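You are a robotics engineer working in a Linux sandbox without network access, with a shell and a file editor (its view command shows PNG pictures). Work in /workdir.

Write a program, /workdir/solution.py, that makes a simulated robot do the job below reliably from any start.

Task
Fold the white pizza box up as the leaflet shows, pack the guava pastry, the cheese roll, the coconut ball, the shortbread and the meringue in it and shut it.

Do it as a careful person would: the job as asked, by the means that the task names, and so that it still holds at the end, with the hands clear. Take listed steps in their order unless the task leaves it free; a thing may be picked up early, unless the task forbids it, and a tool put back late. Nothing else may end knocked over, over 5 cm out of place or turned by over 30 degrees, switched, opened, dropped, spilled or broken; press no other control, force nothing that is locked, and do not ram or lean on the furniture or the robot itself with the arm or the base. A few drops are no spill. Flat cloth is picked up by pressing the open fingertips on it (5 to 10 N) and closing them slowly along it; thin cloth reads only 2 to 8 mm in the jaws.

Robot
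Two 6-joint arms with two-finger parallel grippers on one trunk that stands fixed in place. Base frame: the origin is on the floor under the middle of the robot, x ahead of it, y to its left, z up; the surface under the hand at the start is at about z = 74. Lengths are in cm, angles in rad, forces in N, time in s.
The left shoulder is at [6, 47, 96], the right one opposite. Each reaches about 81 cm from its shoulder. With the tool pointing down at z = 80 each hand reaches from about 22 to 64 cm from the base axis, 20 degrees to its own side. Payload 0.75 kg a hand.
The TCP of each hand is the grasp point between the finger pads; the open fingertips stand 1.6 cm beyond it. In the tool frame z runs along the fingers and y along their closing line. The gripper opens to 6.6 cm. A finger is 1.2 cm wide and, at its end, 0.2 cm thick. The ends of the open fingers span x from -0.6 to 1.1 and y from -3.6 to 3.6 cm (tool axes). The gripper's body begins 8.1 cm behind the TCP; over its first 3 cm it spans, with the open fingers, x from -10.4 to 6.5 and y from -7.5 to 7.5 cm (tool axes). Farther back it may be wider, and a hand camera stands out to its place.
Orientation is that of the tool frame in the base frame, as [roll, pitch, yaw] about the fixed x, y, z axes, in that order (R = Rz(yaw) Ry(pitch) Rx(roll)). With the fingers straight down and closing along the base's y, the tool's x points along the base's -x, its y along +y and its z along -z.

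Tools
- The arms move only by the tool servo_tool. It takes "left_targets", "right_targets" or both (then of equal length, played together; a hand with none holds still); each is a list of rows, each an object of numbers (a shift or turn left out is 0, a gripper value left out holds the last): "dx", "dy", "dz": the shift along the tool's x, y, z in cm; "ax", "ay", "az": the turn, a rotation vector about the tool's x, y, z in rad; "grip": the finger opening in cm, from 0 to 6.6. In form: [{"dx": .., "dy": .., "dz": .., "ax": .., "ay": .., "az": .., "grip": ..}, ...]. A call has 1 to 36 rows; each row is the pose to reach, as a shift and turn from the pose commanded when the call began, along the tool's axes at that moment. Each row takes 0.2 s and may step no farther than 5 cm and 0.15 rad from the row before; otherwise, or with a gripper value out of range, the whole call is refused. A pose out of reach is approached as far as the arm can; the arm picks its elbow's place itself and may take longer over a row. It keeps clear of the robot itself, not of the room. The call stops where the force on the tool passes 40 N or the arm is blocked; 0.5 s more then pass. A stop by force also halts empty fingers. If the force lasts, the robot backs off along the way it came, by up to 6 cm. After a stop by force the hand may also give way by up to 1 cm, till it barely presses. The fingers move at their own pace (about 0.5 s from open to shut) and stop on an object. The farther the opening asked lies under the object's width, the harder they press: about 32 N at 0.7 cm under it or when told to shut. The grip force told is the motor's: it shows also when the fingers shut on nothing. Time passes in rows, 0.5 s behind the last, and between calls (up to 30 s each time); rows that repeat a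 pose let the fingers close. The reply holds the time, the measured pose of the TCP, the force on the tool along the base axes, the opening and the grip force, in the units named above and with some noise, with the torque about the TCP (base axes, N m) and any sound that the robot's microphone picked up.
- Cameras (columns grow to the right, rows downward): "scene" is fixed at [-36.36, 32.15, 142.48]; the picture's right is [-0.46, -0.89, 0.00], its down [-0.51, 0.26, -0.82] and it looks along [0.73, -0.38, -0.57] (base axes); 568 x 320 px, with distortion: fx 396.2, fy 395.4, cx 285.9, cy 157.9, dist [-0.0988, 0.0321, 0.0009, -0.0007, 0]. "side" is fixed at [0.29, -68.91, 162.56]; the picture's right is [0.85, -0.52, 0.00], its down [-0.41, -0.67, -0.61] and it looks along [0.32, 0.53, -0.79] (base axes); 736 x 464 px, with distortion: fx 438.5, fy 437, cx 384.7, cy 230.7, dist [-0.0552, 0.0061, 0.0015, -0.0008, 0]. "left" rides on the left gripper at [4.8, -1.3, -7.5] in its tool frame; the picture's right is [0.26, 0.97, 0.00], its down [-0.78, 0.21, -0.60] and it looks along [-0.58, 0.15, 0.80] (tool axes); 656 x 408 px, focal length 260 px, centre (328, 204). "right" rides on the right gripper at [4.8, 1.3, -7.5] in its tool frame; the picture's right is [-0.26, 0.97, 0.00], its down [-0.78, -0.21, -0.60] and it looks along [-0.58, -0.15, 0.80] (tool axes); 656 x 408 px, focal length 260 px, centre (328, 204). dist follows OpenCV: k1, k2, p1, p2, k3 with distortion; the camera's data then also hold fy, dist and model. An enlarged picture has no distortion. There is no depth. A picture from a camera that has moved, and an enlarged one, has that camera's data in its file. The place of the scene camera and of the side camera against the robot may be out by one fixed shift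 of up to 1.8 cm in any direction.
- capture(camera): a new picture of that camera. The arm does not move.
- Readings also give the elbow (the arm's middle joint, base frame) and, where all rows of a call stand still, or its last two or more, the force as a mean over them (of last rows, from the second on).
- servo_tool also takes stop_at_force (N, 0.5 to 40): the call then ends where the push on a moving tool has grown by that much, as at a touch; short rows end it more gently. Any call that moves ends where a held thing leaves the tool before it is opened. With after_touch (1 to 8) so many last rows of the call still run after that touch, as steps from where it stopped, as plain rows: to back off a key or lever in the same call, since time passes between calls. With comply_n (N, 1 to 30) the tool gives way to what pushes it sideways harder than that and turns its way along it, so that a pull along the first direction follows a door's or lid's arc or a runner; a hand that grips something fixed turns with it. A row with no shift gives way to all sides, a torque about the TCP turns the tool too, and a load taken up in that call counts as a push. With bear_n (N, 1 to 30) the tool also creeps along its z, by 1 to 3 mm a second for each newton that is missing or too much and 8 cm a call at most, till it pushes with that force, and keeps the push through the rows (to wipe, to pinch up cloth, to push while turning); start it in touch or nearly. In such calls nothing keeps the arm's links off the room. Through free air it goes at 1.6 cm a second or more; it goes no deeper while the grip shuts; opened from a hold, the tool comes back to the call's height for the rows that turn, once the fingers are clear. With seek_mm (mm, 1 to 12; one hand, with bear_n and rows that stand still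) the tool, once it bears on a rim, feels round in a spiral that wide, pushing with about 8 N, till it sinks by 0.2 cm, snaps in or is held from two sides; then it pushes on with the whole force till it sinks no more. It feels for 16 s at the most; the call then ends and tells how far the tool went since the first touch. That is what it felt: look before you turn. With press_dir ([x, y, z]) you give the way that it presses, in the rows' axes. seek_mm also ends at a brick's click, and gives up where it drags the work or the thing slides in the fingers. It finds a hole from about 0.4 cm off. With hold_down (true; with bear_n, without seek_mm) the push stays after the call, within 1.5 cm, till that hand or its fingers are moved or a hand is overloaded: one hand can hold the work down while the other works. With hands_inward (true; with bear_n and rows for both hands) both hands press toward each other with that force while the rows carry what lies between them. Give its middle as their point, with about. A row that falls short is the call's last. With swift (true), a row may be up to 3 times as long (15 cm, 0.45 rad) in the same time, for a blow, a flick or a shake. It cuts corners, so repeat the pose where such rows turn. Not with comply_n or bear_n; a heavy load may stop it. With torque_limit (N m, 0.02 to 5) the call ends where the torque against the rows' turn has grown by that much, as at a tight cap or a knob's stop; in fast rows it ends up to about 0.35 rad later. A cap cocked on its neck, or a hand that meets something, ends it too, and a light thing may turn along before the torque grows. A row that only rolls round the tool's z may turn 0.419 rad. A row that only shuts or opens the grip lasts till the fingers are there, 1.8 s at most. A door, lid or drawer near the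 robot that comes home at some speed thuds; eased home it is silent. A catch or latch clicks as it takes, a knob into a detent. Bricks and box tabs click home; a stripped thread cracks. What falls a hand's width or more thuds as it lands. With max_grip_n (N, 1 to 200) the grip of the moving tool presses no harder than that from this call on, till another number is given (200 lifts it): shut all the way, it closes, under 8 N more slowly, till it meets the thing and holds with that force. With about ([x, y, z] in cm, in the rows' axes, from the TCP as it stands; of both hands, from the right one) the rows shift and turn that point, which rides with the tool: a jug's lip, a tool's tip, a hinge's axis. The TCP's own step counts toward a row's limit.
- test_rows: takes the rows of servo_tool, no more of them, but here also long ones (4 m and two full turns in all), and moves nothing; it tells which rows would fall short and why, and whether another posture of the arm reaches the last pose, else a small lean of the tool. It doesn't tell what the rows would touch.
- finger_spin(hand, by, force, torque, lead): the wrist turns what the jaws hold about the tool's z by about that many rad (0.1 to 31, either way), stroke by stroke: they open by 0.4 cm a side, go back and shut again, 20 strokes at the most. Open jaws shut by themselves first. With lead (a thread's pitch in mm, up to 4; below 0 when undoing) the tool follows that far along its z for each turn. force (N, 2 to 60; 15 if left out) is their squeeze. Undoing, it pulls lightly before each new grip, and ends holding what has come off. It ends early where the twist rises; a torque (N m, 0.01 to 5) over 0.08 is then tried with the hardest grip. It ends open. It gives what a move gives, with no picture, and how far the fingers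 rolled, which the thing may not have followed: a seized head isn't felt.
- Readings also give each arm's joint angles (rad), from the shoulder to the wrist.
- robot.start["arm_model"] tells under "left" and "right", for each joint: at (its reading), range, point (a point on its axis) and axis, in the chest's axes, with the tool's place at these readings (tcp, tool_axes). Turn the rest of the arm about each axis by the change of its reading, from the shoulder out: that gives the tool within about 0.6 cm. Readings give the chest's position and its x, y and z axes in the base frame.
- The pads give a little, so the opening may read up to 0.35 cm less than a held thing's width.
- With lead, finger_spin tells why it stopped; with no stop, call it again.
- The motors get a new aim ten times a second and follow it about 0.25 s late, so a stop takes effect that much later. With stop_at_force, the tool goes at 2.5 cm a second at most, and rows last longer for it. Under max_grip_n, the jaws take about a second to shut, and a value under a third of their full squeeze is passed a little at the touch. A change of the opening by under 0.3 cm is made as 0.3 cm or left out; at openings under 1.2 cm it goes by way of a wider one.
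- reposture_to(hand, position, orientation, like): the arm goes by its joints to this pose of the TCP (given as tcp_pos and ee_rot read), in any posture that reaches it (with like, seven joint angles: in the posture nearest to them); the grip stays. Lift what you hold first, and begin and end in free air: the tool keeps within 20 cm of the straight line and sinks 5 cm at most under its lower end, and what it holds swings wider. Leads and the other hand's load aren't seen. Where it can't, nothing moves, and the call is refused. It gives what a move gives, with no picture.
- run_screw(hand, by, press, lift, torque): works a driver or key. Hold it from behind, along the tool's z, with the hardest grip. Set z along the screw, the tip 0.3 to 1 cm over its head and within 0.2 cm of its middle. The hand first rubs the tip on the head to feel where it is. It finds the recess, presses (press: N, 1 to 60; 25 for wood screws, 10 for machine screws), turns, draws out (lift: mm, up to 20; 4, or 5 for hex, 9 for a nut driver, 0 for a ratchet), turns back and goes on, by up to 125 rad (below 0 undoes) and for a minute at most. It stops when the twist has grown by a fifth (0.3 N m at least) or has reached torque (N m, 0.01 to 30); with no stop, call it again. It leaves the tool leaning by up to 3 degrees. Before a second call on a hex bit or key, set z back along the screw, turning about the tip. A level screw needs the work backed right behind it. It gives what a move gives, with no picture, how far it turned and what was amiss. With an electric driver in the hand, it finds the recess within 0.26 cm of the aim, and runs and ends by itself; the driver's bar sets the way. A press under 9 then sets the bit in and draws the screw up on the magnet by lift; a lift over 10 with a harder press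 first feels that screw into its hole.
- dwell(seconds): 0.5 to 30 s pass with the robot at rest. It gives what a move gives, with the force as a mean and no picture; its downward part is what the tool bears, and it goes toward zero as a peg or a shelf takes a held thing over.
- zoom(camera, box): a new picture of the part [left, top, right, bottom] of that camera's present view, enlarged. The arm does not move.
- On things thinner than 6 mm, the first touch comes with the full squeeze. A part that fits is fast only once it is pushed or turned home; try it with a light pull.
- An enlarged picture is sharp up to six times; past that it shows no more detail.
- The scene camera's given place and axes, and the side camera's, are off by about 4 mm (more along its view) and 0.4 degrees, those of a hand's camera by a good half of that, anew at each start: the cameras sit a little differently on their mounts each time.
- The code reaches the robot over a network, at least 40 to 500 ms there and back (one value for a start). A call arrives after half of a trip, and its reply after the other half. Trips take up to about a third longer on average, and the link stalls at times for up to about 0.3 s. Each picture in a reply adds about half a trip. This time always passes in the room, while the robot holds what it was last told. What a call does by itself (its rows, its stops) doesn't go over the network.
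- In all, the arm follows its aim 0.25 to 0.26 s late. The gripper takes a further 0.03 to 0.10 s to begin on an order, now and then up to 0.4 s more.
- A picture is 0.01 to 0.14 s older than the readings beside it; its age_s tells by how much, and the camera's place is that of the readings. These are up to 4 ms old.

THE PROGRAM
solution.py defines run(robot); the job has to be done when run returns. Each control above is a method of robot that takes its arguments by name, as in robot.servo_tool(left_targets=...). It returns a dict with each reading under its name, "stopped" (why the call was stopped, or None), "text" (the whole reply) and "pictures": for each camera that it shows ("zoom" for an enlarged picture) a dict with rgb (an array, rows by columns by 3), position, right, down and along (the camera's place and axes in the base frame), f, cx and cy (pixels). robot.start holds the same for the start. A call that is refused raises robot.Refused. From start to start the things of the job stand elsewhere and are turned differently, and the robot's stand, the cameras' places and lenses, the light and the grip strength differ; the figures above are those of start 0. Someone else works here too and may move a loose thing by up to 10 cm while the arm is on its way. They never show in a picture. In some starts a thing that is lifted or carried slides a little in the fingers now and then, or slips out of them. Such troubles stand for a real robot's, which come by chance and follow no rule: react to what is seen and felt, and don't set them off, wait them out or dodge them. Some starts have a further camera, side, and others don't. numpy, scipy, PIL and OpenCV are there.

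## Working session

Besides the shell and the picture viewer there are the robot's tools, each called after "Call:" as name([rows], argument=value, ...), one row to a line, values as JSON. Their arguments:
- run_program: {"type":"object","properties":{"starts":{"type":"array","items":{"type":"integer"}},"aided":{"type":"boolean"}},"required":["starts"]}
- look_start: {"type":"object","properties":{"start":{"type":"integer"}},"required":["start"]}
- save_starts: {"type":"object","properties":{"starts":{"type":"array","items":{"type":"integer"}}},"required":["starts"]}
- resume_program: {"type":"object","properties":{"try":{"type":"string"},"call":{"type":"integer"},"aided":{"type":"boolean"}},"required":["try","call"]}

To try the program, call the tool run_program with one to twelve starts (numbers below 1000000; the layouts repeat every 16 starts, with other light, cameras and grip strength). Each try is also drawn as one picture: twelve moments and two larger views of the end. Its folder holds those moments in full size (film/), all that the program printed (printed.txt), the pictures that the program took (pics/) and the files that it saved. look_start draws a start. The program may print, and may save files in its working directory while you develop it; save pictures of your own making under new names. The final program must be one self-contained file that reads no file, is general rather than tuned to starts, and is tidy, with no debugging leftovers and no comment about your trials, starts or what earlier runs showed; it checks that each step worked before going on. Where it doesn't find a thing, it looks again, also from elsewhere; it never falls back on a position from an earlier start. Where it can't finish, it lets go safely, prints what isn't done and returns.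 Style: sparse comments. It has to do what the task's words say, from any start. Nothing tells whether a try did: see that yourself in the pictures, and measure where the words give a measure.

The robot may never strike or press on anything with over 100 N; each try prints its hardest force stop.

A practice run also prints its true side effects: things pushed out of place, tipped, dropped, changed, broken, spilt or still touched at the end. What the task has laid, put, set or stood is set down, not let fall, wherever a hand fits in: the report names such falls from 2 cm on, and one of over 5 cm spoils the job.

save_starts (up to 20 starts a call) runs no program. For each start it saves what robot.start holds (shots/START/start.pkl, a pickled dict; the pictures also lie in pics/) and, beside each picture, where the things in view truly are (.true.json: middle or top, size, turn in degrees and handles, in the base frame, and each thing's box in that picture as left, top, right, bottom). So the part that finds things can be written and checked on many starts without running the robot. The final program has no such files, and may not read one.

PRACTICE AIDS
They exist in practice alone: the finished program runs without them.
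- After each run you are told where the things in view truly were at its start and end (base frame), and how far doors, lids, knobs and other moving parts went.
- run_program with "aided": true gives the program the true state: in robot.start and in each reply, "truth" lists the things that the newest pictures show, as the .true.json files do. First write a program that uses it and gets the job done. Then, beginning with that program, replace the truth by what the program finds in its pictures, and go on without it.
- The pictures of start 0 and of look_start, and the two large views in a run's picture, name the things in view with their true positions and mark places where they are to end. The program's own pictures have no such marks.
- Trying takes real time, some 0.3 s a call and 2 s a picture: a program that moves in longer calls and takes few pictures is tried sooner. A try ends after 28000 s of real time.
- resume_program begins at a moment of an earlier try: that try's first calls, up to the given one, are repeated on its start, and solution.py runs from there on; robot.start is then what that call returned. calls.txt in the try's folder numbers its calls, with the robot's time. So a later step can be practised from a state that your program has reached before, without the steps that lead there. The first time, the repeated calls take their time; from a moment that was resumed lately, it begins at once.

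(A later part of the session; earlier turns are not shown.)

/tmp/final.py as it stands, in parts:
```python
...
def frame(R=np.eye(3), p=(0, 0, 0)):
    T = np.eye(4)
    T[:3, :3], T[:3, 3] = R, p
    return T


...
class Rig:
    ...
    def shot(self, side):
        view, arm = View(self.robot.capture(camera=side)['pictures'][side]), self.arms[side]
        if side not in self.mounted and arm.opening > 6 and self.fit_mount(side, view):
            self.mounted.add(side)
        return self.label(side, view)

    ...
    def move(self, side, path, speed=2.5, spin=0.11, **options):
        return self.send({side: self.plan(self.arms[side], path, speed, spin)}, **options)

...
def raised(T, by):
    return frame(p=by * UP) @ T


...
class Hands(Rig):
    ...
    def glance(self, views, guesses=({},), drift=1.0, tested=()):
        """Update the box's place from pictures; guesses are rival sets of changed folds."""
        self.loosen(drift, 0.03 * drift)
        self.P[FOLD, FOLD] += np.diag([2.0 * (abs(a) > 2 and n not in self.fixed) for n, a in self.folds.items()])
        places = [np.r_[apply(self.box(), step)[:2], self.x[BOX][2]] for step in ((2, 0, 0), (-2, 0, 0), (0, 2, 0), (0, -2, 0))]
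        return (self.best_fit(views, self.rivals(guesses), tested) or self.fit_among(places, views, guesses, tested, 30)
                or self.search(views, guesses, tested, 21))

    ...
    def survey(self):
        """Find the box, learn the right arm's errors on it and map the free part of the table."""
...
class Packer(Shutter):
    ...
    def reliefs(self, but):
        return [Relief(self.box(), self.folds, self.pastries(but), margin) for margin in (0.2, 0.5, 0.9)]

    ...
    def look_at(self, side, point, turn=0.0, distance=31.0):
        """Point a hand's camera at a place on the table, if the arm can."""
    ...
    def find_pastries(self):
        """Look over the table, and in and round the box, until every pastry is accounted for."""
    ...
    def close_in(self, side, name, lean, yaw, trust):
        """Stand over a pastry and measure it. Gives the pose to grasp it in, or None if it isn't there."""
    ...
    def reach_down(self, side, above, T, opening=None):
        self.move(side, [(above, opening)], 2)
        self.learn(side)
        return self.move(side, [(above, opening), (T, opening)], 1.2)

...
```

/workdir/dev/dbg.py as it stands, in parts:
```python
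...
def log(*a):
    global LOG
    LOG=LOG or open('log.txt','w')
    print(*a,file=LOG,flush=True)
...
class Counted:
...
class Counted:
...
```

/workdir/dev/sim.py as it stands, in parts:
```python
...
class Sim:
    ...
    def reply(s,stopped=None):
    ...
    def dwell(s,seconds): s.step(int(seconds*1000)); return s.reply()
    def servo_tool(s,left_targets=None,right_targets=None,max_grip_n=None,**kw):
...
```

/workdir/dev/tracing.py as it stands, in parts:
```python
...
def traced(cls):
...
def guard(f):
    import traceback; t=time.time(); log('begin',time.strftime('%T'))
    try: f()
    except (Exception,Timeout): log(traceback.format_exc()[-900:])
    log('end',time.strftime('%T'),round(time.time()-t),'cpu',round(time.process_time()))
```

Call:
run_program(starts=[102,86,98], aided=true)

```text
start 102: the program ran to its end; ended at 690 s after 284 calls; force stops 0; side effects: sweet cheese broken; picture: runs/064_start102/film.png
truly, at the start (base frame, cm): white pizza box middle [39.6, -26.8, 74.1], turned -178.0 degrees; guava pastry middle [58.7, 1.4, 75.4], turned 97.0 degrees; white pizza box inside top [39.6, -27.0, 74.3], turned -178.0 degrees; cheese roll middle [57.5, 9.8, 75.5], turned 97.0 degrees; coconut ball middle [50.1, 1.1, 75.8], turned 92.0 degrees; shortbread middle [46.7, 9.3, 75.3], turned 92.0 degrees; meringue middle [41.4, 0.7, 75.9], turned 94.0 degrees; white pizza box front wall middle [39.1, -14.7, 74.1], turned to -0.0 degrees (shut 90.0, open 0.0); white pizza box wall top middle [39.0, -12.0, 74.1], turned to -0.0 degrees (shut 90.0, open 0.0); white pizza box inner wall middle [38.9, -9.3, 74.1], turned to 0.0 degrees (shut 90.0, open 0.0); white pizza box right front ear middle [25.6, -15.1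, 74.1], turned to -0.0 degrees (shut 90.0, open 0.0); white pizza box right side middle [26.1, -27.4, 74.1], turned to 0.0 degrees (shut 90.0, open 0.0); white pizza box left front ear middle [52.7, -14.0, 74.1], turned to -0.0 degrees (shut 90.0, open 0.0); white pizza box left side middle [53.2, -26.2, 74.1], turned to 0.0 degrees (shut 90.0, open 0.0); white pizza box back wall middle [40.1, -38.9, 74.1], turned to -0.0 degrees (shut 90.0, open 0.0); white pizza box right back ear middle [26.6, -39.4, 74.1], turned to 0.0 degrees (shut 90.0, open 0.0)
truly, at the end (base frame, cm): white pizza box middle [39.6, -26.8, 74.1], turned -178.0 degrees; guava pastry middle [58.8, -0.1, 75.4], turned 111.0 degrees; white pizza box inside top [39.6, -27.0, 74.3], turned -178.0 degrees; cheese roll middle [58.1, 9.8, 75.5], turned 94.0 degrees; coconut ball middle [50.0, 1.0, 75.8], turned 92.0 degrees; shortbread middle [46.6, 9.3, 75.3], turned 91.0 degrees; meringue middle [41.3, 0.7, 75.9], turned 94.0 degrees; baking sheet middle [49.9, 5.2, 74.4], turned 92.0 degrees; white pizza box left front ear middle [52.7, -14.0, 74.1], turned to -0.0 degrees (shut 90.0, open 0.0); white pizza box inner wall middle [38.9, -9.3, 74.1], turned to 0.0 degrees (shut 90.0, open 0.0); white pizza box wall top middle [39.0, -12.0, 74.1], turned to -0.0 degrees (shut 90.0, open 0.0); white pizza box front wall middle [39.1, -14.7, 74.1], turned to -0.0 degrees (shut 90.0, open 0.0); white pizza box right lid wing middle [28.0, -51.2, 74.1], turned to 0.0 degrees (shut 90.0, open 0.0); white pizza box left side middle [53.2, -26.2, 74.1], turned to 0.0 degrees (shut 90.0, open 0.0); white pizza box right back ear middle [26.6, -39.4, 74.1], turned to 0.0 degrees (shut 90.0, open 0.0);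 white pizza box lid middle [40.6, -50.4, 74.1], turned to 0.0 degrees (shut 90.0, open 0.0)
truly, parts that move: white pizza box front wall turns from 90 (shut) to 0 (open) degrees: -0 at the start, -0 to -0 on the way, -0 at the end; white pizza box wall top turns from 90 (shut) to 0 (open) degrees: -0 at the start, -0 to -0 on the way, -0 at the end; white pizza box inner wall turns from 90 (shut) to 0 (open) degrees: 0 at the start, 0 to 0 on the way, 0 at the end; white pizza box right front ear turns from 90 (shut) to 0 (open) degrees: -0 at the start, -0 to -0 on the way, -0 at the end; white pizza box right side turns from 90 (shut) to 0 (open) degrees: 0 at the start, 0 to 0 on the way, 0 at the end; white pizza box left front ear turns from 90 (shut) to 0 (open) degrees: -0 at the start, -0 to -0 on the way, -0 at the end; white pizza box left side turns from 90 (shut) to 0 (open) degrees: 0 at the start, 0 to 0 on the way, 0 at the end; white pizza box back wall turns from 90 (shut) to 0 (open) degrees: -0 at the start, -0 to -0 on the way, -0 at the end

start 86: the program ran to its end; ended at 748 s after 297 calls; force stops 0; side effects: sweet guava broken; sweet cheese broken; picture: runs/064_start86/film.png
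truly, at the start (base frame, cm): white pizza box middle [39.6, -26.8, 74.1], turned -178.0 degrees; guava pastry middle [58.7, 1.4, 75.4], turned 97.0 degrees; white pizza box inside top [39.6, -27.0, 74.3], turned -178.0 degrees; cheese roll middle [57.5, 9.8, 75.5], turned 97.0 degrees; coconut ball middle [50.1, 1.1, 75.8], turned 92.0 degrees; shortbread middle [46.7, 9.3, 75.3], turned 92.0 degrees; meringue middle [41.4, 0.7, 75.9], turned 94.0 degrees; white pizza box right side middle [26.1, -27.4, 74.1], turned to 0.0 degrees (shut 90.0, open 0.0); white pizza box back wall middle [40.1, -38.9, 74.1], turned to -0.0 degrees (shut 90.0, open 0.0); white pizza box front wall middle [39.1, -14.7, 74.1], turned to -0.0 degrees (shut 90.0, open 0.0); white pizza box right back ear middle [26.6, -39.4, 74.1], turned to 0.0 degrees (shut 90.0, open 0.0); white pizza box wall top middle [39.0, -12.0, 74.1], turned to -0.0 degrees (shut 90.0, open 0.0); white pizza box right front ear middle [25.6, -15.1, 74.1], turned to -0.0 degrees (shut 90.0, open 0.0); white pizza box left side middle [53.2, -26.2, 74.1], turned to 0.0 degrees (shut 90.0, open 0.0); white pizza box inner wall middle [38.9, -9.3, 74.1], turned to 0.0 degrees (shut 90.0, open 0.0); white pizza box left back ear middle [53.7, -38.2, 74.1], turned to 0.0 degrees (shut 90.0, open 0.0)
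truly, at the end (base frame, cm): white pizza box middle [39.6, -26.8, 74.1], turned -178.0 degrees; guava pastry middle [59.7, -0.1, 75.4], turned 116.0 degrees; white pizza box inside top [39.6, -27.0, 74.3], turned -178.0 degrees; cheese roll middle [57.8, 9.7, 75.5], turned 95.0 degrees; coconut ball middle [50.0, 1.0, 75.8], turned 92.0 degrees; shortbread middle [46.6, 9.3, 75.3], turned 91.0 degrees; meringue middle [41.3, 0.7, 75.9], turned 93.0 degrees; baking sheet middle [49.8, 5.2, 74.4], turned 92.0 degrees; white pizza box left front ear middle [52.7, -14.0, 74.1], turned to -0.0 degrees (shut 90.0, open 0.0); white pizza box inner wall middle [38.9, -9.3, 74.1], turned to 0.0 degrees (shut 90.0, open 0.0); white pizza box wall top middle [39.0, -12.0, 74.1], turned to -0.0 degrees (shut 90.0, open 0.0); white pizza box front wall middle [39.1, -14.7, 74.1], turned to -0.0 degrees (shut 90.0, open 0.0); white pizza box right lid wing middle [28.0, -51.2, 74.1], turned to 0.0 degrees (shut 90.0, open 0.0); white pizza box left side middle [53.2, -26.2, 74.1], turned to 0.0 degrees (shut 90.0, open 0.0); white pizza box right back ear middle [26.6, -39.4, 74.1], turned to 0.0 degrees (shut 90.0, open 0.0); white pizza box lid middle [40.6, -50.4, 74.1], turned to 0.0 degrees (shut 90.0, open 0.0)
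truly, parts that move: white pizza box right side turns from 90 (shut) to 0 (open) degrees: 0 at the start, 0 to 0 on the way, 0 at the end; white pizza box back wall turns from 90 (shut) to 0 (open) degrees: -0 at the start, -0 to -0 on the way, -0 at the end; white pizza box front wall turns from 90 (shut) to 0 (open) degrees: -0 at the start, -0 to -0 on the way, -0 at the end; white pizza box right back ear turns from 90 (shut) to 0 (open) degrees: 0 at the start, 0 to 0 on the way, 0 at the end; white pizza box wall top turns from 90 (shut) to 0 (open) degrees: -0 at the start, -0 to -0 on the way, -0 at the end; white pizza box right front ear turns from 90 (shut) to 0 (open) degrees: -0 at the start, -0 to -0 on the way, -0 at the end; white pizza box left side turns from 90 (shut) to 0 (open) degrees: 0 at the start, 0 to 0 on the way, 0 at the end; white pizza box inner wall turns from 90 (shut) to 0 (open) degrees: 0 at the start, 0 to 0 on the way, 0 at the end

start 98: the program ran to its end; ended at 665 s after 293 calls; force stops 0; side effects: sweet guava broken; sweet cheese broken; picture: runs/064_start98/film.png
truly, at the start (base frame, cm): white pizza box middle [33.9, -20.3, 74.1], turned -173.0 degrees; guava pastry middle [49.7, 5.0, 75.4], turned 72.0 degrees; white pizza box inside top [33.9, -20.4, 74.3], turned -173.0 degrees; cheese roll middle [52.1, 13.1, 75.5], turned 72.0 degrees; coconut ball middle [41.6, 8.4, 75.8], turned 67.0 degrees; shortbread middle [42.0, 17.3, 75.3], turned 67.0 degrees; meringue middle [33.6, 11.7, 75.9], turned 69.0 degrees; white pizza box left side middle [47.4, -18.7, 74.1], turned to 0.0 degrees (shut 90.0, open 0.0); white pizza box front wall middle [32.5, -8.3, 74.1], turned to -0.0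 degrees (shut 90.0, open 0.0); white pizza box wall top middle [32.2, -5.6, 74.1], turned to -0.0 degrees (shut 90.0, open 0.0); white pizza box left front ear middle [46.0, -6.6, 74.1], turned to -0.0 degrees (shut 90.0, open 0.0); white pizza box inner wall middle [31.9, -2.9, 74.1], turned to 0.0 degrees (shut 90.0, open 0.0); white pizza box back wall middle [35.3, -32.3, 74.1], turned to -0.0 degrees (shut 90.0, open 0.0); white pizza box left back ear middle [48.7, -30.7, 74.1], turned to 0.0 degrees (shut 90.0, open 0.0); white pizza box right side middle [20.4, -21.8, 74.1], turned to 0.0 degrees (shut 90.0, open 0.0); white pizza box right front ear middle [19.0, -9.7, 74.1], turned to -0.0 degrees (shut 90.0, open 0.0)
truly, at the end (base frame, cm): white pizza box middle [33.9, -20.3, 74.1], turned -173.0 degrees; guava pastry middle [49.2, 3.3, 75.4], turned 74.0 degrees; white pizza box inside top [33.9, -20.4, 74.3], turned -173.0 degrees; cheese roll middle [52.4, 13.2, 75.5], turned 72.0 degrees; coconut ball middle [41.6, 8.4, 75.8], turned 67.0 degrees; shortbread middle [42.0, 17.3, 75.3], turned 67.0 degrees; meringue middle [33.6, 11.7, 75.9], turned 69.0 degrees; baking sheet middle [43.2, 12.3, 74.4], turned 67.0 degrees; white pizza box left front ear middle [46.0, -6.6, 74.1], turned to -0.0 degrees (shut 90.0, open 0.0); white pizza box inner wall middle [31.9, -2.9, 74.1], turned to 0.0 degrees (shut 90.0, open 0.0); white pizza box wall top middle [32.2, -5.6, 74.1], turned to -0.0 degrees (shut 90.0, open 0.0); white pizza box front wall middle [32.5, -8.3, 74.1], turned to -0.0 degrees (shut 90.0, open 0.0); white pizza box left side middle [47.4, -18.7, 74.1], turned to 0.0 degrees (shut 90.0, open 0.0); white pizza box right lid wing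 middle [24.1, -45.5, 74.1], turned to 0.0 degrees (shut 90.0, open 0.0); white pizza box lid middle [36.6, -43.7, 74.1], turned to 0.0 degrees (shut 90.0, open 0.0); white pizza box lid flap middle [37.9, -54.8, 74.1], turned to 0.0 degrees (shut 90.0, open 0.0)
truly, parts that move: white pizza box left side turns from 90 (shut) to 0 (open) degrees: 0 at the start, 0 to 0 on the way, 0 at the end; white pizza box front wall turns from 90 (shut) to 0 (open) degrees: -0 at the start, -0 to -0 on the way, -0 at the end; white pizza box wall top turns from 90 (shut) to 0 (open) degrees: -0 at the start, -0 to -0 on the way, -0 at the end; white pizza box left front ear turns from 90 (shut) to 0 (open) degrees: -0 at the start, -0 to -0 on the way, -0 at the end; white pizza box inner wall turns from 90 (shut) to 0 (open) degrees: 0 at the start, 0 to 0 on the way, 0 at the end; white pizza box back wall turns from 90 (shut) to 0 (open) degrees: -0 at the start, -0 to -0 on the way, -0 at the end; white pizza box left back ear turns from 90 (shut) to 0 (open) degrees: 0 at the start, 0 to 0 on the way, 0 at the end; white pizza box right side turns from 90 (shut) to 0 (open) degrees: 0 at the start, 0 to 0 on the way, 0 at the end
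```

```bash
cd /workdir; for d in runs/064_*; do echo $d; grep -v -E "^   (ok|NO)" $d/log.txt; done
```

```text
runs/064_start102
begin 22:47:32
cheese roll left 25 366.0
  steps1.5 3.20/0.1 2.83/1.0 | 3.01/0.1 2.74/0.9 | 2.53/0.1 2.28/1.0 | 2.30/0.8 2.30/1.3 | 2.48/0.0 2.23/1.3
  steps3 2.62/0.1 2.28/1.3 | 2.58/0.1 2.14/2.2 | 2.14/0.0 1.84/3.6 | 2.25/0.1 1.91/2.2 | 1.98/0.1 1.68/4.5
  ramp1 2.16/0.1 | 2.16/0.1 | 2.16/0.1 | 2.16/0.0 | 2.07/0.0
  ramp2 2.16/0.0 | 2.19/0.2 | 2.19/0.0 | 2.19/0.1 | 2.19/0.1
  slow2 2.07/0.1 | 2.30/0.2 | 2.30/0.0 | 2.30/0.1 | 2.30/0.0
  shut1 1.93/0.6 | 1.70/3.7 | 1.93/0.9 | 1.70/3.7 | 1.93/0.7
  shut2 1.68/4.0 | 1.68/4.2 | 1.68/4.0 | 1.68/3.9 | 1.66/4.5
  ramp3 2.19/0.1 | 2.19/0.1 | 2.19/0.0 | 2.19/0.0 | 2.19/0.1
  shut3 1.66/4.8 | 1.73/3.2 | 1.63/4.8 | 1.61/5.1 | 1.68/4.3
guava pastry left 43 299.0
  steps1.5 5.13/0.3 4.74/1.0 | 4.78/0.4 4.76/2.3 | 4.71/0.1 4.67/1.4 | 4.88/0.8 4.62/0.9 | 5.01/0.1 4.65/1.0
  steps3 4.60/0.1 4.30/2.5 | 4.90/0.1 4.69/1.1 | 4.60/0.0 4.26/1.6 | 4.46/0.1 4.12/3.0 | 4.55/0.5 4.35/1.3
  ramp1 4.53/0.6 | 4.44/0.8 | 4.53/1.2 | 4.14/2.0 | 4.09/2.7
  ramp2 4.19/1.6 | 4.26/1.5 | 4.05/3.1 | 4.19/2.0 | 4.03/3.1
  slow2 4.19/2.1 | 4.28/1.2 | 4.23/2.2 | 4.07/3.0 | 4.30/1.3
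  shut1 4.09/2.8 | 4.44/0.8 | 4.09/2.6 | 4.42/0.7 | 4.12/2.7
  shut2 4.19/1.5 | 4.00/3.5 | 4.19/2.1 | 4.03/3.3 | 4.19/1.7
  ramp3 4.09/2.3 | 4.07/3.2 | 4.07/3.0 | 4.09/2.2 | 4.07/2.4
  shut3 4.09/2.7 | 4.09/2.1 | 4.12/2.4 | 3.91/4.4 | 4.19/1.9
end 23:03:58 986 cpu 8
runs/064_start86
begin 22:47:30
cheese roll left 25 366.0
  steps1.5 3.33/2.8 | 3.01/0.3 2.72/1.1 | 2.82/0.2 2.46/1.4 | 2.56/0.2 2.24/2.2 | 2.59/0.1 2.18/3.3
  steps3 2.43/0.5 2.14/4.0 | 2.66/0.0 2.30/1.5 | 2.14/0.0 1.86/0.3 | 1.95/0.0 2.02/0.0 | 2.02/0.0 1.63/0.3
  ramp1 2.24/0.0 | 2.24/0.0 | 2.24/0.0 | 2.24/0.1 | 2.24/0.1
  ramp2 2.14/0.1 | 2.24/0.2 | 2.24/0.1 | 2.24/0.1 | 2.14/0.2
  slow2 2.34/0.1 | 2.24/0.1 | 2.34/0.0 | 2.34/0.0 | 2.24/0.1
  shut1 1.41/3.9 | 1.41/3.3 | 1.41/3.6 | 1.41/3.3 | 1.41/3.7
  shut2 1.41/3.3 | 1.38/4.4 | 1.22/11.4 | 1.38/4.3 | 1.38/3.7
  ramp3 2.18/0.1 | 2.18/0.1 | 2.37/0.1 | 2.18/0.1 | 2.18/0.1
  shut3 1.44/2.4 | 1.44/2.7 | 1.44/3.1 | 1.44/3.0 | 1.44/3.1
guava pastry left 43 296.0
  steps1.5 4.58/0.8 4.58/1.4 | 4.86/0.2 4.67/1.1 | 4.35/0.1 4.03/2.5 | 4.35/0.5 4.35/0.9 | 4.64/0.4 4.48/1.1
  steps3 4.48/0.1 4.16/2.1 | 4.64/0.0 4.29/1.1 | 4.35/0.1 4.19/1.0 | 4.80/0.0 4.42/1.0 | 4.51/0.6 4.42/2.4
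  ramp1 4.06/2.1 | 4.22/1.4 | 4.10/2.4 | 4.32/1.0 | 4.06/2.4
  ramp2 4.06/2.3 | 4.06/2.9 | 3.97/3.7 | 4.03/1.2 | 3.97/1.4
  slow2 3.97/1.5 | 4.03/1.4 | 4.03/0.8 | 4.03/1.4 | 4.03/1.4
  shut1 3.84/2.1 | 4.06/0.9 | 4.10/1.4 | 3.87/1.4 | 4.10/1.6
  shut2 3.81/2.3 | 3.78/2.6 | 3.78/2.2 | 3.78/2.7 | 3.78/2.3
  ramp3 4.03/0.9 | 4.00/0.9 | 3.94/1.2 | 4.00/1.9 | 4.03/0.7
  shut3 3.68/3.3 | 3.65/3.1 | 3.68/3.2 | 3.78/2.2 | 3.78/2.2
end 23:04:47 1037 cpu 8
runs/064_start98
begin 22:47:32
cheese roll left 25 342.0
  steps1.5 3.30/2.5 | 3.00/0.0 2.73/1.2 | 3.03/0.1 2.67/0.9 | 2.91/0.1 2.58/1.6 | 3.09/0.1 2.76/1.4
  steps3 2.70/0.8 2.58/2.2 | 2.73/0.0 2.22/5.2 | 2.91/0.1 2.25/3.8 | 2.61/0.1 2.37/2.7 | 2.31/0.0 2.07/2.5
  ramp1 2.22/1.3 | 2.25/0.8 | 2.19/1.3 | 2.25/1.2 | 2.19/1.4
  ramp2 2.22/1.1 | 2.25/0.9 | 2.19/1.4 | 2.22/1.6 | 2.19/1.3
  slow2 2.13/1.9 | 2.25/0.8 | 2.25/1.4 | 2.28/0.5 | 2.13/2.0
  shut1 2.28/0.8 | 2.22/1.1 | 2.25/0.5 | 2.28/1.6 | 2.22/1.6
  shut2 1.98/4.5 | 2.13/2.2 | 1.98/4.0 | 1.98/4.1 | 1.98/4.4
  ramp3 2.22/1.7 | 2.25/1.1 | 2.19/1.2 | 2.22/1.4 | 2.19/0.9
  shut3 2.01/3.8 | 1.98/4.3 | 2.04/3.0 | 1.95/5.1 | 1.98/5.2
guava pastry left 25 252.0
  steps1.5 4.56/0.6 4.23/2.3 | 4.68/0.2 4.35/1.7 | 4.62/0.7 4.23/2.3 | 4.50/0.8 4.50/1.4 | 5.19/0.0 4.80/1.1
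  steps3 4.59/0.6 4.20/2.9 | 4.62/0.8 4.20/2.2 | 4.71/0.1 4.26/2.8 | 4.50/0.1 4.23/1.6 | 4.41/0.6 4.23/1.2
  ramp1 4.11/1.7 | 4.17/1.5 | 4.41/1.0 | 4.41/1.2 | 3.90/4.4
  ramp2 4.08/2.6 | 4.08/2.4 | 4.11/2.5 | 4.11/1.8 | 4.11/2.4
  slow2 4.17/1.5 | 4.05/2.7 | 4.05/2.3 | 4.14/2.0 | 4.29/1.4
  shut1 4.41/0.9 | 4.17/2.2 | 4.41/1.0 | 4.44/0.6 | 4.53/1.1
  shut2 4.17/1.9 | 3.99/3.0 | 4.14/2.2 | 3.99/3.2 | 4.11/2.5
  ramp3 4.02/1.4 | 3.87/2.3 | 4.02/1.3 | 4.05/1.5 | 3.99/1.0
  shut3 3.81/2.7 | 3.63/3.5 | 3.51/5.2 | 3.63/4.1 | 3.72/2.9
end 23:03:57 985 cpu 7
```

```bash
cd /workdir; cat > solution.py <<'EOF'
def run(robot):
    for G in (200,10,6,3,1):
        for target in (0,0.5,2.25,5.0):
            robot.servo_tool(left_targets=[dict(grip=6.6)]*2,max_grip_n=200)
            r=robot.servo_tool(left_targets=[dict(dz=0.3,grip=target)],max_grip_n=G); a=r['left_opening']; t=r['clock']
            r=robot.dwell(seconds=0.5); b=r['left_opening']; dt=r['clock']-t
            r=robot.servo_tool(left_targets=[dict(dz=-0.3)]*8); c=r['left_opening']
            r=robot.servo_tool(left_targets=[dict(grip=6.6)]*2,max_grip_n=200); t=r['clock']
            r=robot.servo_tool(left_targets=[dict(grip=target)],max_grip_n=G)
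            print(G,target,a,b,round(dt,2),c,'| pure',round(r['clock']-t,2),r['left_opening'],r['left_grip_force'])
EOF
```

```text
(no output)
```

Call:
run_program(starts=[102], aided=true)

```text
start 102: the program ran to its end; ended at 212 s after 120 calls; force stops 0; side effects: none; picture: runs/065_start102/film.png
truly, at the start (base frame, cm): white pizza box middle [39.6, -26.8, 74.1], turned -178.0 degrees; guava pastry middle [58.7, 1.4, 75.4], turned 97.0 degrees; white pizza box inside top [39.6, -27.0, 74.3], turned -178.0 degrees; cheese roll middle [57.5, 9.8, 75.5], turned 97.0 degrees; coconut ball middle [50.1, 1.1, 75.8], turned 92.0 degrees; shortbread middle [46.7, 9.3, 75.3], turned 92.0 degrees; meringue middle [41.4, 0.7, 75.9], turned 94.0 degrees; white pizza box front wall middle [39.1, -14.7, 74.1], turned to -0.0 degrees (shut 90.0, open 0.0); white pizza box wall top middle [39.0, -12.0, 74.1], turned to -0.0 degrees (shut 90.0, open 0.0); white pizza box inner wall middle [38.9, -9.3, 74.1], turned to 0.0 degrees (shut 90.0, open 0.0); white pizza box right front ear middle [25.6, -15.1, 74.1], turned to -0.0 degrees (shut 90.0, open 0.0); white pizza box right side middle [26.1, -27.4, 74.1], turned to 0.0 degrees (shut 90.0, open 0.0); white pizza box left front ear middle [52.7, -14.0, 74.1], turned to -0.0 degrees (shut 90.0, open 0.0); white pizza box left side middle [53.2, -26.2, 74.1], turned to 0.0 degrees (shut 90.0, open 0.0); white pizza box back wall middle [40.1, -38.9, 74.1], turned to -0.0 degrees (shut 90.0, open 0.0); white pizza box right back ear middle [26.6, -39.4, 74.1], turned to 0.0 degrees (shut 90.0, open 0.0)
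truly, at the end (base frame, cm): white pizza box middle [39.6, -26.8, 74.1], turned -178.0 degrees; guava pastry middle [58.7, 1.4, 75.4], turned 97.0 degrees; white pizza box inside top [39.6, -27.0, 74.3], turned -178.0 degrees; cheese roll middle [57.5, 9.8, 75.5], turned 97.0 degrees; coconut ball middle [50.1, 1.1, 75.8], turned 92.0 degrees; shortbread middle [46.7, 9.3, 75.3], turned 92.0 degrees; meringue middle [41.4, 0.7, 75.9], turned 94.0 degrees; white pizza box front wall middle [39.1, -14.7, 74.1], turned to -0.0 degrees (shut 90.0, open 0.0); white pizza box wall top middle [39.0, -12.0, 74.1], turned to -0.0 degrees (shut 90.0, open 0.0); white pizza box inner wall middle [38.9, -9.3, 74.1], turned to 0.0 degrees (shut 90.0, open 0.0); white pizza box right front ear middle [25.6, -15.1, 74.1], turned to -0.0 degrees (shut 90.0, open 0.0); white pizza box right side middle [26.1, -27.4, 74.1], turned to 0.0 degrees (shut 90.0, open 0.0); white pizza box left front ear middle [52.7, -14.0, 74.1], turned to -0.0 degrees (shut 90.0, open 0.0); white pizza box left side middle [53.2, -26.2, 74.1], turned to 0.0 degrees (shut 90.0, open 0.0); white pizza box back wall middle [40.1, -38.9, 74.1], turned to -0.0 degrees (shut 90.0, open 0.0); white pizza box right back ear middle [26.6, -39.4, 74.1], turned to 0.0 degrees (shut 90.0, open 0.0)
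truly, parts that move: white pizza box front wall turns from 90 (shut) to 0 (open) degrees: -0 at the start, -0 to -0 on the way, -0 at the end; white pizza box wall top turns from 90 (shut) to 0 (open) degrees: -0 at the start, -0 to -0 on the way, -0 at the end; white pizza box inner wall turns from 90 (shut) to 0 (open) degrees: 0 at the start, 0 to 0 on the way, 0 at the end; white pizza box right front ear turns from 90 (shut) to 0 (open) degrees: -0 at the start, -0 to -0 on the way, -0 at the end; white pizza box right side turns from 90 (shut) to 0 (open) degrees: 0 at the start, 0 to 0 on the way, 0 at the end; white pizza box left front ear turns from 90 (shut) to 0 (open) degrees: -0 at the start, -0 to -0 on the way, -0 at the end; white pizza box left side turns from 90 (shut) to 0 (open) degrees: 0 at the start, 0 to 0 on the way, 0 at the end; white pizza box back wall turns from 90 (shut) to 0 (open) degrees: -0 at the start, -0 to -0 on the way, -0 at the end
200 0 0.0 0.0 1.1 0.0 | pure 1.3 0.0 25.2
200 0.5 0.53 0.53 1.1 0.53 | pure 1.1 0.48 0.0
200 2.25 2.25 2.25 1.1 2.25 | pure 1.0 2.25 0.1
200 5.0 4.99 4.99 1.1 4.99 | pure 1.1 4.99 0.1
10 0 4.81 3.29 1.2 0.0 | pure 4.7 0.02 0.1
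10 0.5 4.85 3.06 1.1 0.46 | pure 4.6 1.08 0.1
10 2.25 5.06 3.27 1.1 2.37 | pure 3.7 2.37 0.0
10 5.0 5.08 5.08 1.1 5.08 | pure 1.7 5.08 0.1
6 0 4.81 3.1 1.2 0.0 | pure 4.6 0.07 0.0
6 0.5 5.59 3.82 1.1 0.6 | pure 4.9 0.44 0.1
6 2.25 4.97 3.17 1.2 2.28 | pure 3.4 2.42 0.1
6 5.0 5.11 5.11 1.2 5.11 | pure 1.7 5.11 0.1
3 0 4.83 3.29 1.2 0.02 | pure 4.9 0.0 7.3
3 0.5 4.21 2.46 1.1 0.53 | pure 5.2 0.6 0.0
3 2.25 4.83 3.04 1.1 2.14 | pure 3.4 2.12 0.1
3 5.0 5.7 5.11 1.1 5.11 | pure 1.6 5.11 0.2
1 0 4.83 3.1 1.2 0.07 | pure 4.7 0.02 0.1
1 0.5 5.7 3.91 1.1 0.0 | pure 4.7 0.51 0.2
1 2.25 5.54 3.77 1.1 2.25 | pure 3.5 2.25 0.0
1 5.0 5.11 4.78 1.1 5.08 | pure 1.7 4.99 0.1
```

```bash
cd /workdir; cat > solution.py <<'EOF'
def run(robot):
    def watch(tag,rows,**k):
        t=robot.dwell(seconds=0.5)['clock']
        r=robot.servo_tool(left_targets=rows,**k); out=[(round(r['clock']-t,2),r['left_opening'])]
        for _ in range(12):
            r=robot.test_rows(left_targets=[dict(dz=0.3)])
            if 'left_opening' not in r: print(r['text'],list(r)); return
            out.append((round(r['clock']-t,2),r['left_opening']))
        print(tag,' '.join('%.1f:%.2f'%o for o in out))
    s=1
    for G0,G,target in ((200,2,0),(2,2,0),(2,None,0),(200,2,2.25),(2,2,2.25),(2,None,2.25))*2:
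        robot.servo_tool(left_targets=[dict(grip=6.6)]*2,max_grip_n=G0); s=-s
        watch(f'{G0} {G} {target}',[dict(dz=s*1.0,grip=target)],**({'max_grip_n':G} if G else {}))
EOF
```

```text
(no output)
```

Call:
run_program(starts=[102], aided=true)

```text
start 102: the program ran to its end; ended at 46 s after 48 calls; force stops 0; side effects: none; picture: runs/066_start102/film.png
truly, at the start (base frame, cm): white pizza box middle [39.6, -26.8, 74.1], turned -178.0 degrees; guava pastry middle [58.7, 1.4, 75.4], turned 97.0 degrees; white pizza box inside top [39.6, -27.0, 74.3], turned -178.0 degrees; cheese roll middle [57.5, 9.8, 75.5], turned 97.0 degrees; coconut ball middle [50.1, 1.1, 75.8], turned 92.0 degrees; shortbread middle [46.7, 9.3, 75.3], turned 92.0 degrees; meringue middle [41.4, 0.7, 75.9], turned 94.0 degrees; white pizza box front wall middle [39.1, -14.7, 74.1], turned to -0.0 degrees (shut 90.0, open 0.0); white pizza box wall top middle [39.0, -12.0, 74.1], turned to -0.0 degrees (shut 90.0, open 0.0); white pizza box inner wall middle [38.9, -9.3, 74.1], turned to 0.0 degrees (shut 90.0, open 0.0); white pizza box right front ear middle [25.6, -15.1, 74.1], turned to -0.0 degrees (shut 90.0, open 0.0); white pizza box right side middle [26.1, -27.4, 74.1], turned to 0.0 degrees (shut 90.0, open 0.0); white pizza box left front ear middle [52.7, -14.0, 74.1], turned to -0.0 degrees (shut 90.0, open 0.0); white pizza box left side middle [53.2, -26.2, 74.1], turned to 0.0 degrees (shut 90.0, open 0.0); white pizza box back wall middle [40.1, -38.9, 74.1], turned to -0.0 degrees (shut 90.0, open 0.0); white pizza box right back ear middle [26.6, -39.4, 74.1], turned to 0.0 degrees (shut 90.0, open 0.0)
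truly, at the end (base frame, cm): white pizza box middle [39.6, -26.8, 74.1], turned -178.0 degrees; guava pastry middle [58.7, 1.4, 75.4], turned 97.0 degrees; white pizza box inside top [39.6, -27.0, 74.3], turned -178.0 degrees; cheese roll middle [57.5, 9.8, 75.5], turned 97.0 degrees; coconut ball middle [50.1, 1.1, 75.8], turned 92.0 degrees; shortbread middle [46.7, 9.3, 75.3], turned 92.0 degrees; meringue middle [41.4, 0.7, 75.9], turned 94.0 degrees; white pizza box front wall middle [39.1, -14.7, 74.1], turned to -0.0 degrees (shut 90.0, open 0.0); white pizza box wall top middle [39.0, -12.0, 74.1], turned to -0.0 degrees (shut 90.0, open 0.0); white pizza box inner wall middle [38.9, -9.3, 74.1], turned to 0.0 degrees (shut 90.0, open 0.0); white pizza box right front ear middle [25.6, -15.1, 74.1], turned to -0.0 degrees (shut 90.0, open 0.0); white pizza box right side middle [26.1, -27.4, 74.1], turned to 0.0 degrees (shut 90.0, open 0.0); white pizza box left front ear middle [52.7, -14.0, 74.1], turned to -0.0 degrees (shut 90.0, open 0.0); white pizza box left side middle [53.2, -26.2, 74.1], turned to 0.0 degrees (shut 90.0, open 0.0); white pizza box back wall middle [40.1, -38.9, 74.1], turned to -0.0 degrees (shut 90.0, open 0.0); white pizza box right back ear middle [26.6, -39.4, 74.1], turned to 0.0 degrees (shut 90.0, open 0.0)
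truly, parts that move: white pizza box front wall turns from 90 (shut) to 0 (open) degrees: -0 at the start, -0 to -0 on the way, -0 at the end; white pizza box wall top turns from 90 (shut) to 0 (open) degrees: -0 at the start, -0 to -0 on the way, -0 at the end; white pizza box inner wall turns from 90 (shut) to 0 (open) degrees: 0 at the start, 0 to 0 on the way, 0 at the end; white pizza box right front ear turns from 90 (shut) to 0 (open) degrees: -0 at the start, -0 to -0 on the way, -0 at the end; white pizza box right side turns from 90 (shut) to 0 (open) degrees: 0 at the start, 0 to 0 on the way, 0 at the end; white pizza box left front ear turns from 90 (shut) to 0 (open) degrees: -0 at the start, -0 to -0 on the way, -0 at the end; white pizza box left side turns from 90 (shut) to 0 (open) degrees: 0 at the start, 0 to 0 on the way, 0 at the end; white pizza box back wall turns from 90 (shut) to 0 (open) degrees: -0 at the start, -0 to -0 on the way, -0 at the end
every row is in reach ['stopped', 'text', 'every row is in reach', 'truth', 'pictures']
every row is in reach ['stopped', 'text', 'every row is in reach', 'truth', 'pictures']
every row is in reach ['stopped', 'text', 'every row is in reach', 'truth', 'pictures']
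every row is in reach ['stopped', 'text', 'every row is in reach', 'truth', 'pictures']
every row is in reach ['stopped', 'text', 'every row is in reach', 'truth', 'pictures']
every row is in reach ['stopped', 'text', 'every row is in reach', 'truth', 'pictures']
every row is in reach ['stopped', 'text', 'every row is in reach', 'truth', 'pictures']
every row is in reach ['stopped', 'text', 'every row is in reach', 'truth', 'pictures']
every row is in reach ['stopped', 'text', 'every row is in reach', 'truth', 'pictures']
every row is in reach ['stopped', 'text', 'every row is in reach', 'truth', 'pictures']
every row is in reach ['stopped', 'text', 'every row is in reach', 'truth', 'pictures']
every row is in reach ['stopped', 'text', 'every row is in reach', 'truth', 'pictures']
```

```bash
cd /workdir; cat > solution.py <<'EOF'
def run(robot):
    s=1
    for G0,G,target,start in ((200,2,0,6.6),(2,2,0,6.6),(2,None,0,6.6),(2,2,2.25,6.6),(2,2,2.25,4.7),(2,2,0,4.7),(2,2,2.25,3.4)):
        out=[]
        for n in (1,1,1,2,3,5):
            t=robot.servo_tool(left_targets=[dict(grip=start)]*2,max_grip_n=G0)['clock']; s=-s
            r=robot.servo_tool(left_targets=[dict(dz=s*0.6*(k+1),grip=target) for k in range(n)],**({'max_grip_n':G} if G else {}))
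            out.append('%d %.1f:%.2f'%(n,r['clock']-t,r['left_opening']))
        print(G0,G,target,start,' | '.join(out))
    robot.servo_tool(left_targets=[dict(grip=6.6)]*2,max_grip_n=2)
    r=robot.servo_tool(left_targets=[dict(dz=1,grip=0)],max_grip_n=2); t=r['clock']; out=[(0,r['left_opening'])]
    for k in range(12):
        r=robot.capture(camera='scene'); out.append((r.get('clock',0)-t,r.get('left_opening',0)))
    print(' '.join('%.1f:%.2f'%o for o in out))
EOF
```

```text
(no output)
```

Call:
run_program(starts=[102], aided=true)

```text
start 102: the program ran to its end; ended at 114 s after 98 calls; force stops 0; side effects: none; picture: runs/067_start102/film.png
truly, at the start (base frame, cm): white pizza box middle [39.6, -26.8, 74.1], turned -178.0 degrees; guava pastry middle [58.7, 1.4, 75.4], turned 97.0 degrees; white pizza box inside top [39.6, -27.0, 74.3], turned -178.0 degrees; cheese roll middle [57.5, 9.8, 75.5], turned 97.0 degrees; coconut ball middle [50.1, 1.1, 75.8], turned 92.0 degrees; shortbread middle [46.7, 9.3, 75.3], turned 92.0 degrees; meringue middle [41.4, 0.7, 75.9], turned 94.0 degrees; white pizza box front wall middle [39.1, -14.7, 74.1], turned to -0.0 degrees (shut 90.0, open 0.0); white pizza box wall top middle [39.0, -12.0, 74.1], turned to -0.0 degrees (shut 90.0, open 0.0); white pizza box inner wall middle [38.9, -9.3, 74.1], turned to 0.0 degrees (shut 90.0, open 0.0); white pizza box right front ear middle [25.6, -15.1, 74.1], turned to -0.0 degrees (shut 90.0, open 0.0); white pizza box right side middle [26.1, -27.4, 74.1], turned to 0.0 degrees (shut 90.0, open 0.0); white pizza box left front ear middle [52.7, -14.0, 74.1], turned to -0.0 degrees (shut 90.0, open 0.0); white pizza box left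 side middle [53.2, -26.2, 74.1], turned to 0.0 degrees (shut 90.0, open 0.0); white pizza box back wall middle [40.1, -38.9, 74.1], turned to -0.0 degrees (shut 90.0, open 0.0); white pizza box right back ear middle [26.6, -39.4, 74.1], turned to 0.0 degrees (shut 90.0, open 0.0)
truly, at the end (base frame, cm): white pizza box middle [39.6, -26.8, 74.1], turned -178.0 degrees; guava pastry middle [58.7, 1.4, 75.4], turned 97.0 degrees; white pizza box inside top [39.6, -27.0, 74.3], turned -178.0 degrees; cheese roll middle [57.5, 9.8, 75.5], turned 97.0 degrees; coconut ball middle [50.1, 1.1, 75.8], turned 92.0 degrees; shortbread middle [46.7, 9.3, 75.3], turned 92.0 degrees; meringue middle [41.4, 0.7, 75.9], turned 94.0 degrees; baking sheet middle [49.9, 5.3, 74.4], turned 92.0 degrees; white pizza box inner wall middle [38.9, -9.3, 74.1], turned to 0.0 degrees (shut 90.0, open 0.0); white pizza box front wall middle [39.1, -14.7, 74.1], turned to -0.0 degrees (shut 90.0, open 0.0); white pizza box wall top middle [39.0, -12.0, 74.1], turned to -0.0 degrees (shut 90.0, open 0.0); white pizza box right front ear middle [25.6, -15.1, 74.1], turned to -0.0 degrees (shut 90.0, open 0.0); white pizza box right side middle [26.1, -27.4, 74.1], turned to 0.0 degrees (shut 90.0, open 0.0); white pizza box left front ear middle [52.7, -14.0, 74.1], turned to -0.0 degrees (shut 90.0, open 0.0); white pizza box left side middle [53.2, -26.2, 74.1], turned to 0.0 degrees (shut 90.0, open 0.0); white pizza box back wall middle [40.1, -38.9, 74.1], turned to -0.0 degrees (shut 90.0, open 0.0)
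truly, parts that move: white pizza box front wall turns from 90 (shut) to 0 (open) degrees: -0 at the start, -0 to -0 on the way, -0 at the end; white pizza box wall top turns from 90 (shut) to 0 (open) degrees: -0 at the start, -0 to -0 on the way, -0 at the end; white pizza box inner wall turns from 90 (shut) to 0 (open) degrees: 0 at the start, 0 to 0 on the way, 0 at the end; white pizza box right front ear turns from 90 (shut) to 0 (open) degrees: -0 at the start, -0 to -0 on the way, -0 at the end; white pizza box right side turns from 90 (shut) to 0 (open) degrees: 0 at the start, 0 to 0 on the way, 0 at the end; white pizza box left front ear turns from 90 (shut) to 0 (open) degrees: -0 at the start, -0 to -0 on the way, -0 at the end; white pizza box left side turns from 90 (shut) to 0 (open) degrees: 0 at the start, 0 to 0 on the way, 0 at the end; white pizza box back wall turns from 90 (shut) to 0 (open) degrees: -0 at the start, -0 to -0 on the way, -0 at the end
200 2 0 6.6 1 1.4:4.81 | 1 1.0:5.41 | 1 0.9:5.43 | 2 1.2:5.13 | 3 1.4:5.11 | 5 1.7:4.51
2 2 0 6.6 1 1.5:4.81 | 1 1.0:5.41 | 1 1.3:5.11 | 2 1.0:5.41 | 3 1.4:5.13 | 5 1.7:4.51
2 None 0 6.6 1 1.3:5.11 | 1 1.0:5.41 | 1 1.3:4.83 | 2 1.0:5.41 | 3 1.4:4.81 | 5 1.7:4.51
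2 2 2.25 6.6 1 1.6:4.81 | 1 1.4:5.11 | 1 1.4:5.11 | 2 1.5:4.81 | 3 1.4:4.83 | 5 1.8:4.21
2 2 2.25 4.7 1 1.5:2.81 | 1 1.4:3.10 | 1 2.0:2.21 | 2 1.1:3.40 | 3 1.7:2.51 | 5 1.7:2.51
2 2 0 4.7 1 1.4:3.10 | 1 1.4:2.94 | 1 0.8:3.70 | 2 1.0:3.40 | 3 1.3:3.13 | 5 1.6:2.53
2 2 2.25 3.4 1 1.4:2.12 | 1 0.9:2.42 | 1 1.2:2.12 | 2 1.0:2.12 | 3 1.3:2.12 | 5 1.7:2.12
0.0:5.11 -111.9:0.00 -111.9:0.00 -111.9:0.00 -111.9:0.00 -111.9:0.00 -111.9:0.00 -111.9:0.00 -111.9:0.00 -111.9:0.00 -111.9:0.00 -111.9:0.00 -111.9:0.00
```

```bash
cd /workdir; cat > exp/grip.py <<'EOF'
import sys; sys.path[:0]=['/workdir/dev','/workdir/exp']
from tracing import *
from job import *
def test(g):
    rng=np.random.default_rng(int(abs(g.robot.start['right_wrist_force'][0]*1000+g.robot.start['right_tcp_pos'][1]*77777))+1)
    g.survey()
    if g.look_at('left', g.x[BOX][:2]+[0,12], distance=25): g.glance([g.shot('left')], drift=0.05)
    g.find_pastries()
    for name,n in (('cheese roll',32),('guava pastry',14)):
        for lean in (25,31,37,43,18):
            side,picks=next(((s,p) for s in ('left','right') for p in [g.picks(s,name,lean,g.reliefs(name))] if p),(None,None))
            if picks: break
        g.use(side); arm=g.arms[side]; width=PASTRIES[name][0]
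        T=g.close_in(side,name,lean,min(picks,key=picks.get),True)
        if T is None: continue
        log(name,side,lean,min(picks,key=picks.get))
        g.reach_down(side, T @ frame(p=[0, 0, -3.5]), T, min(WIDE,width+1.8))
        for tag,target,G in (('A',width-0.5,1),('B',0,1)):
            out=[]
            for k in range(n//2):
                W=width+0.9+rng.uniform(0,0.3)
                g.move(side,[(T,W)],max_grip_n=200); w0=arm.opening
                g.move(side,[(T,target)]*6,max_grip_n=G); out.append('%.2f>%.2f/%.1f'%(w0,arm.opening,g.reply[side+'_grip_force']))
            log(' ',tag,' '.join(out))
        g.move(side,[(T,width+1.5)]*2+[(raised(T,8),width+1.5)],max_grip_n=200)
def run(robot):
    T=traced(Job); T.note=lambda *a:None; T.note_seen=lambda *a:None
    g=T(Counted(robot))
    guard(lambda: test(g))
EOF
cp exp/grip.py solution.py
```

```text
(no output)
```

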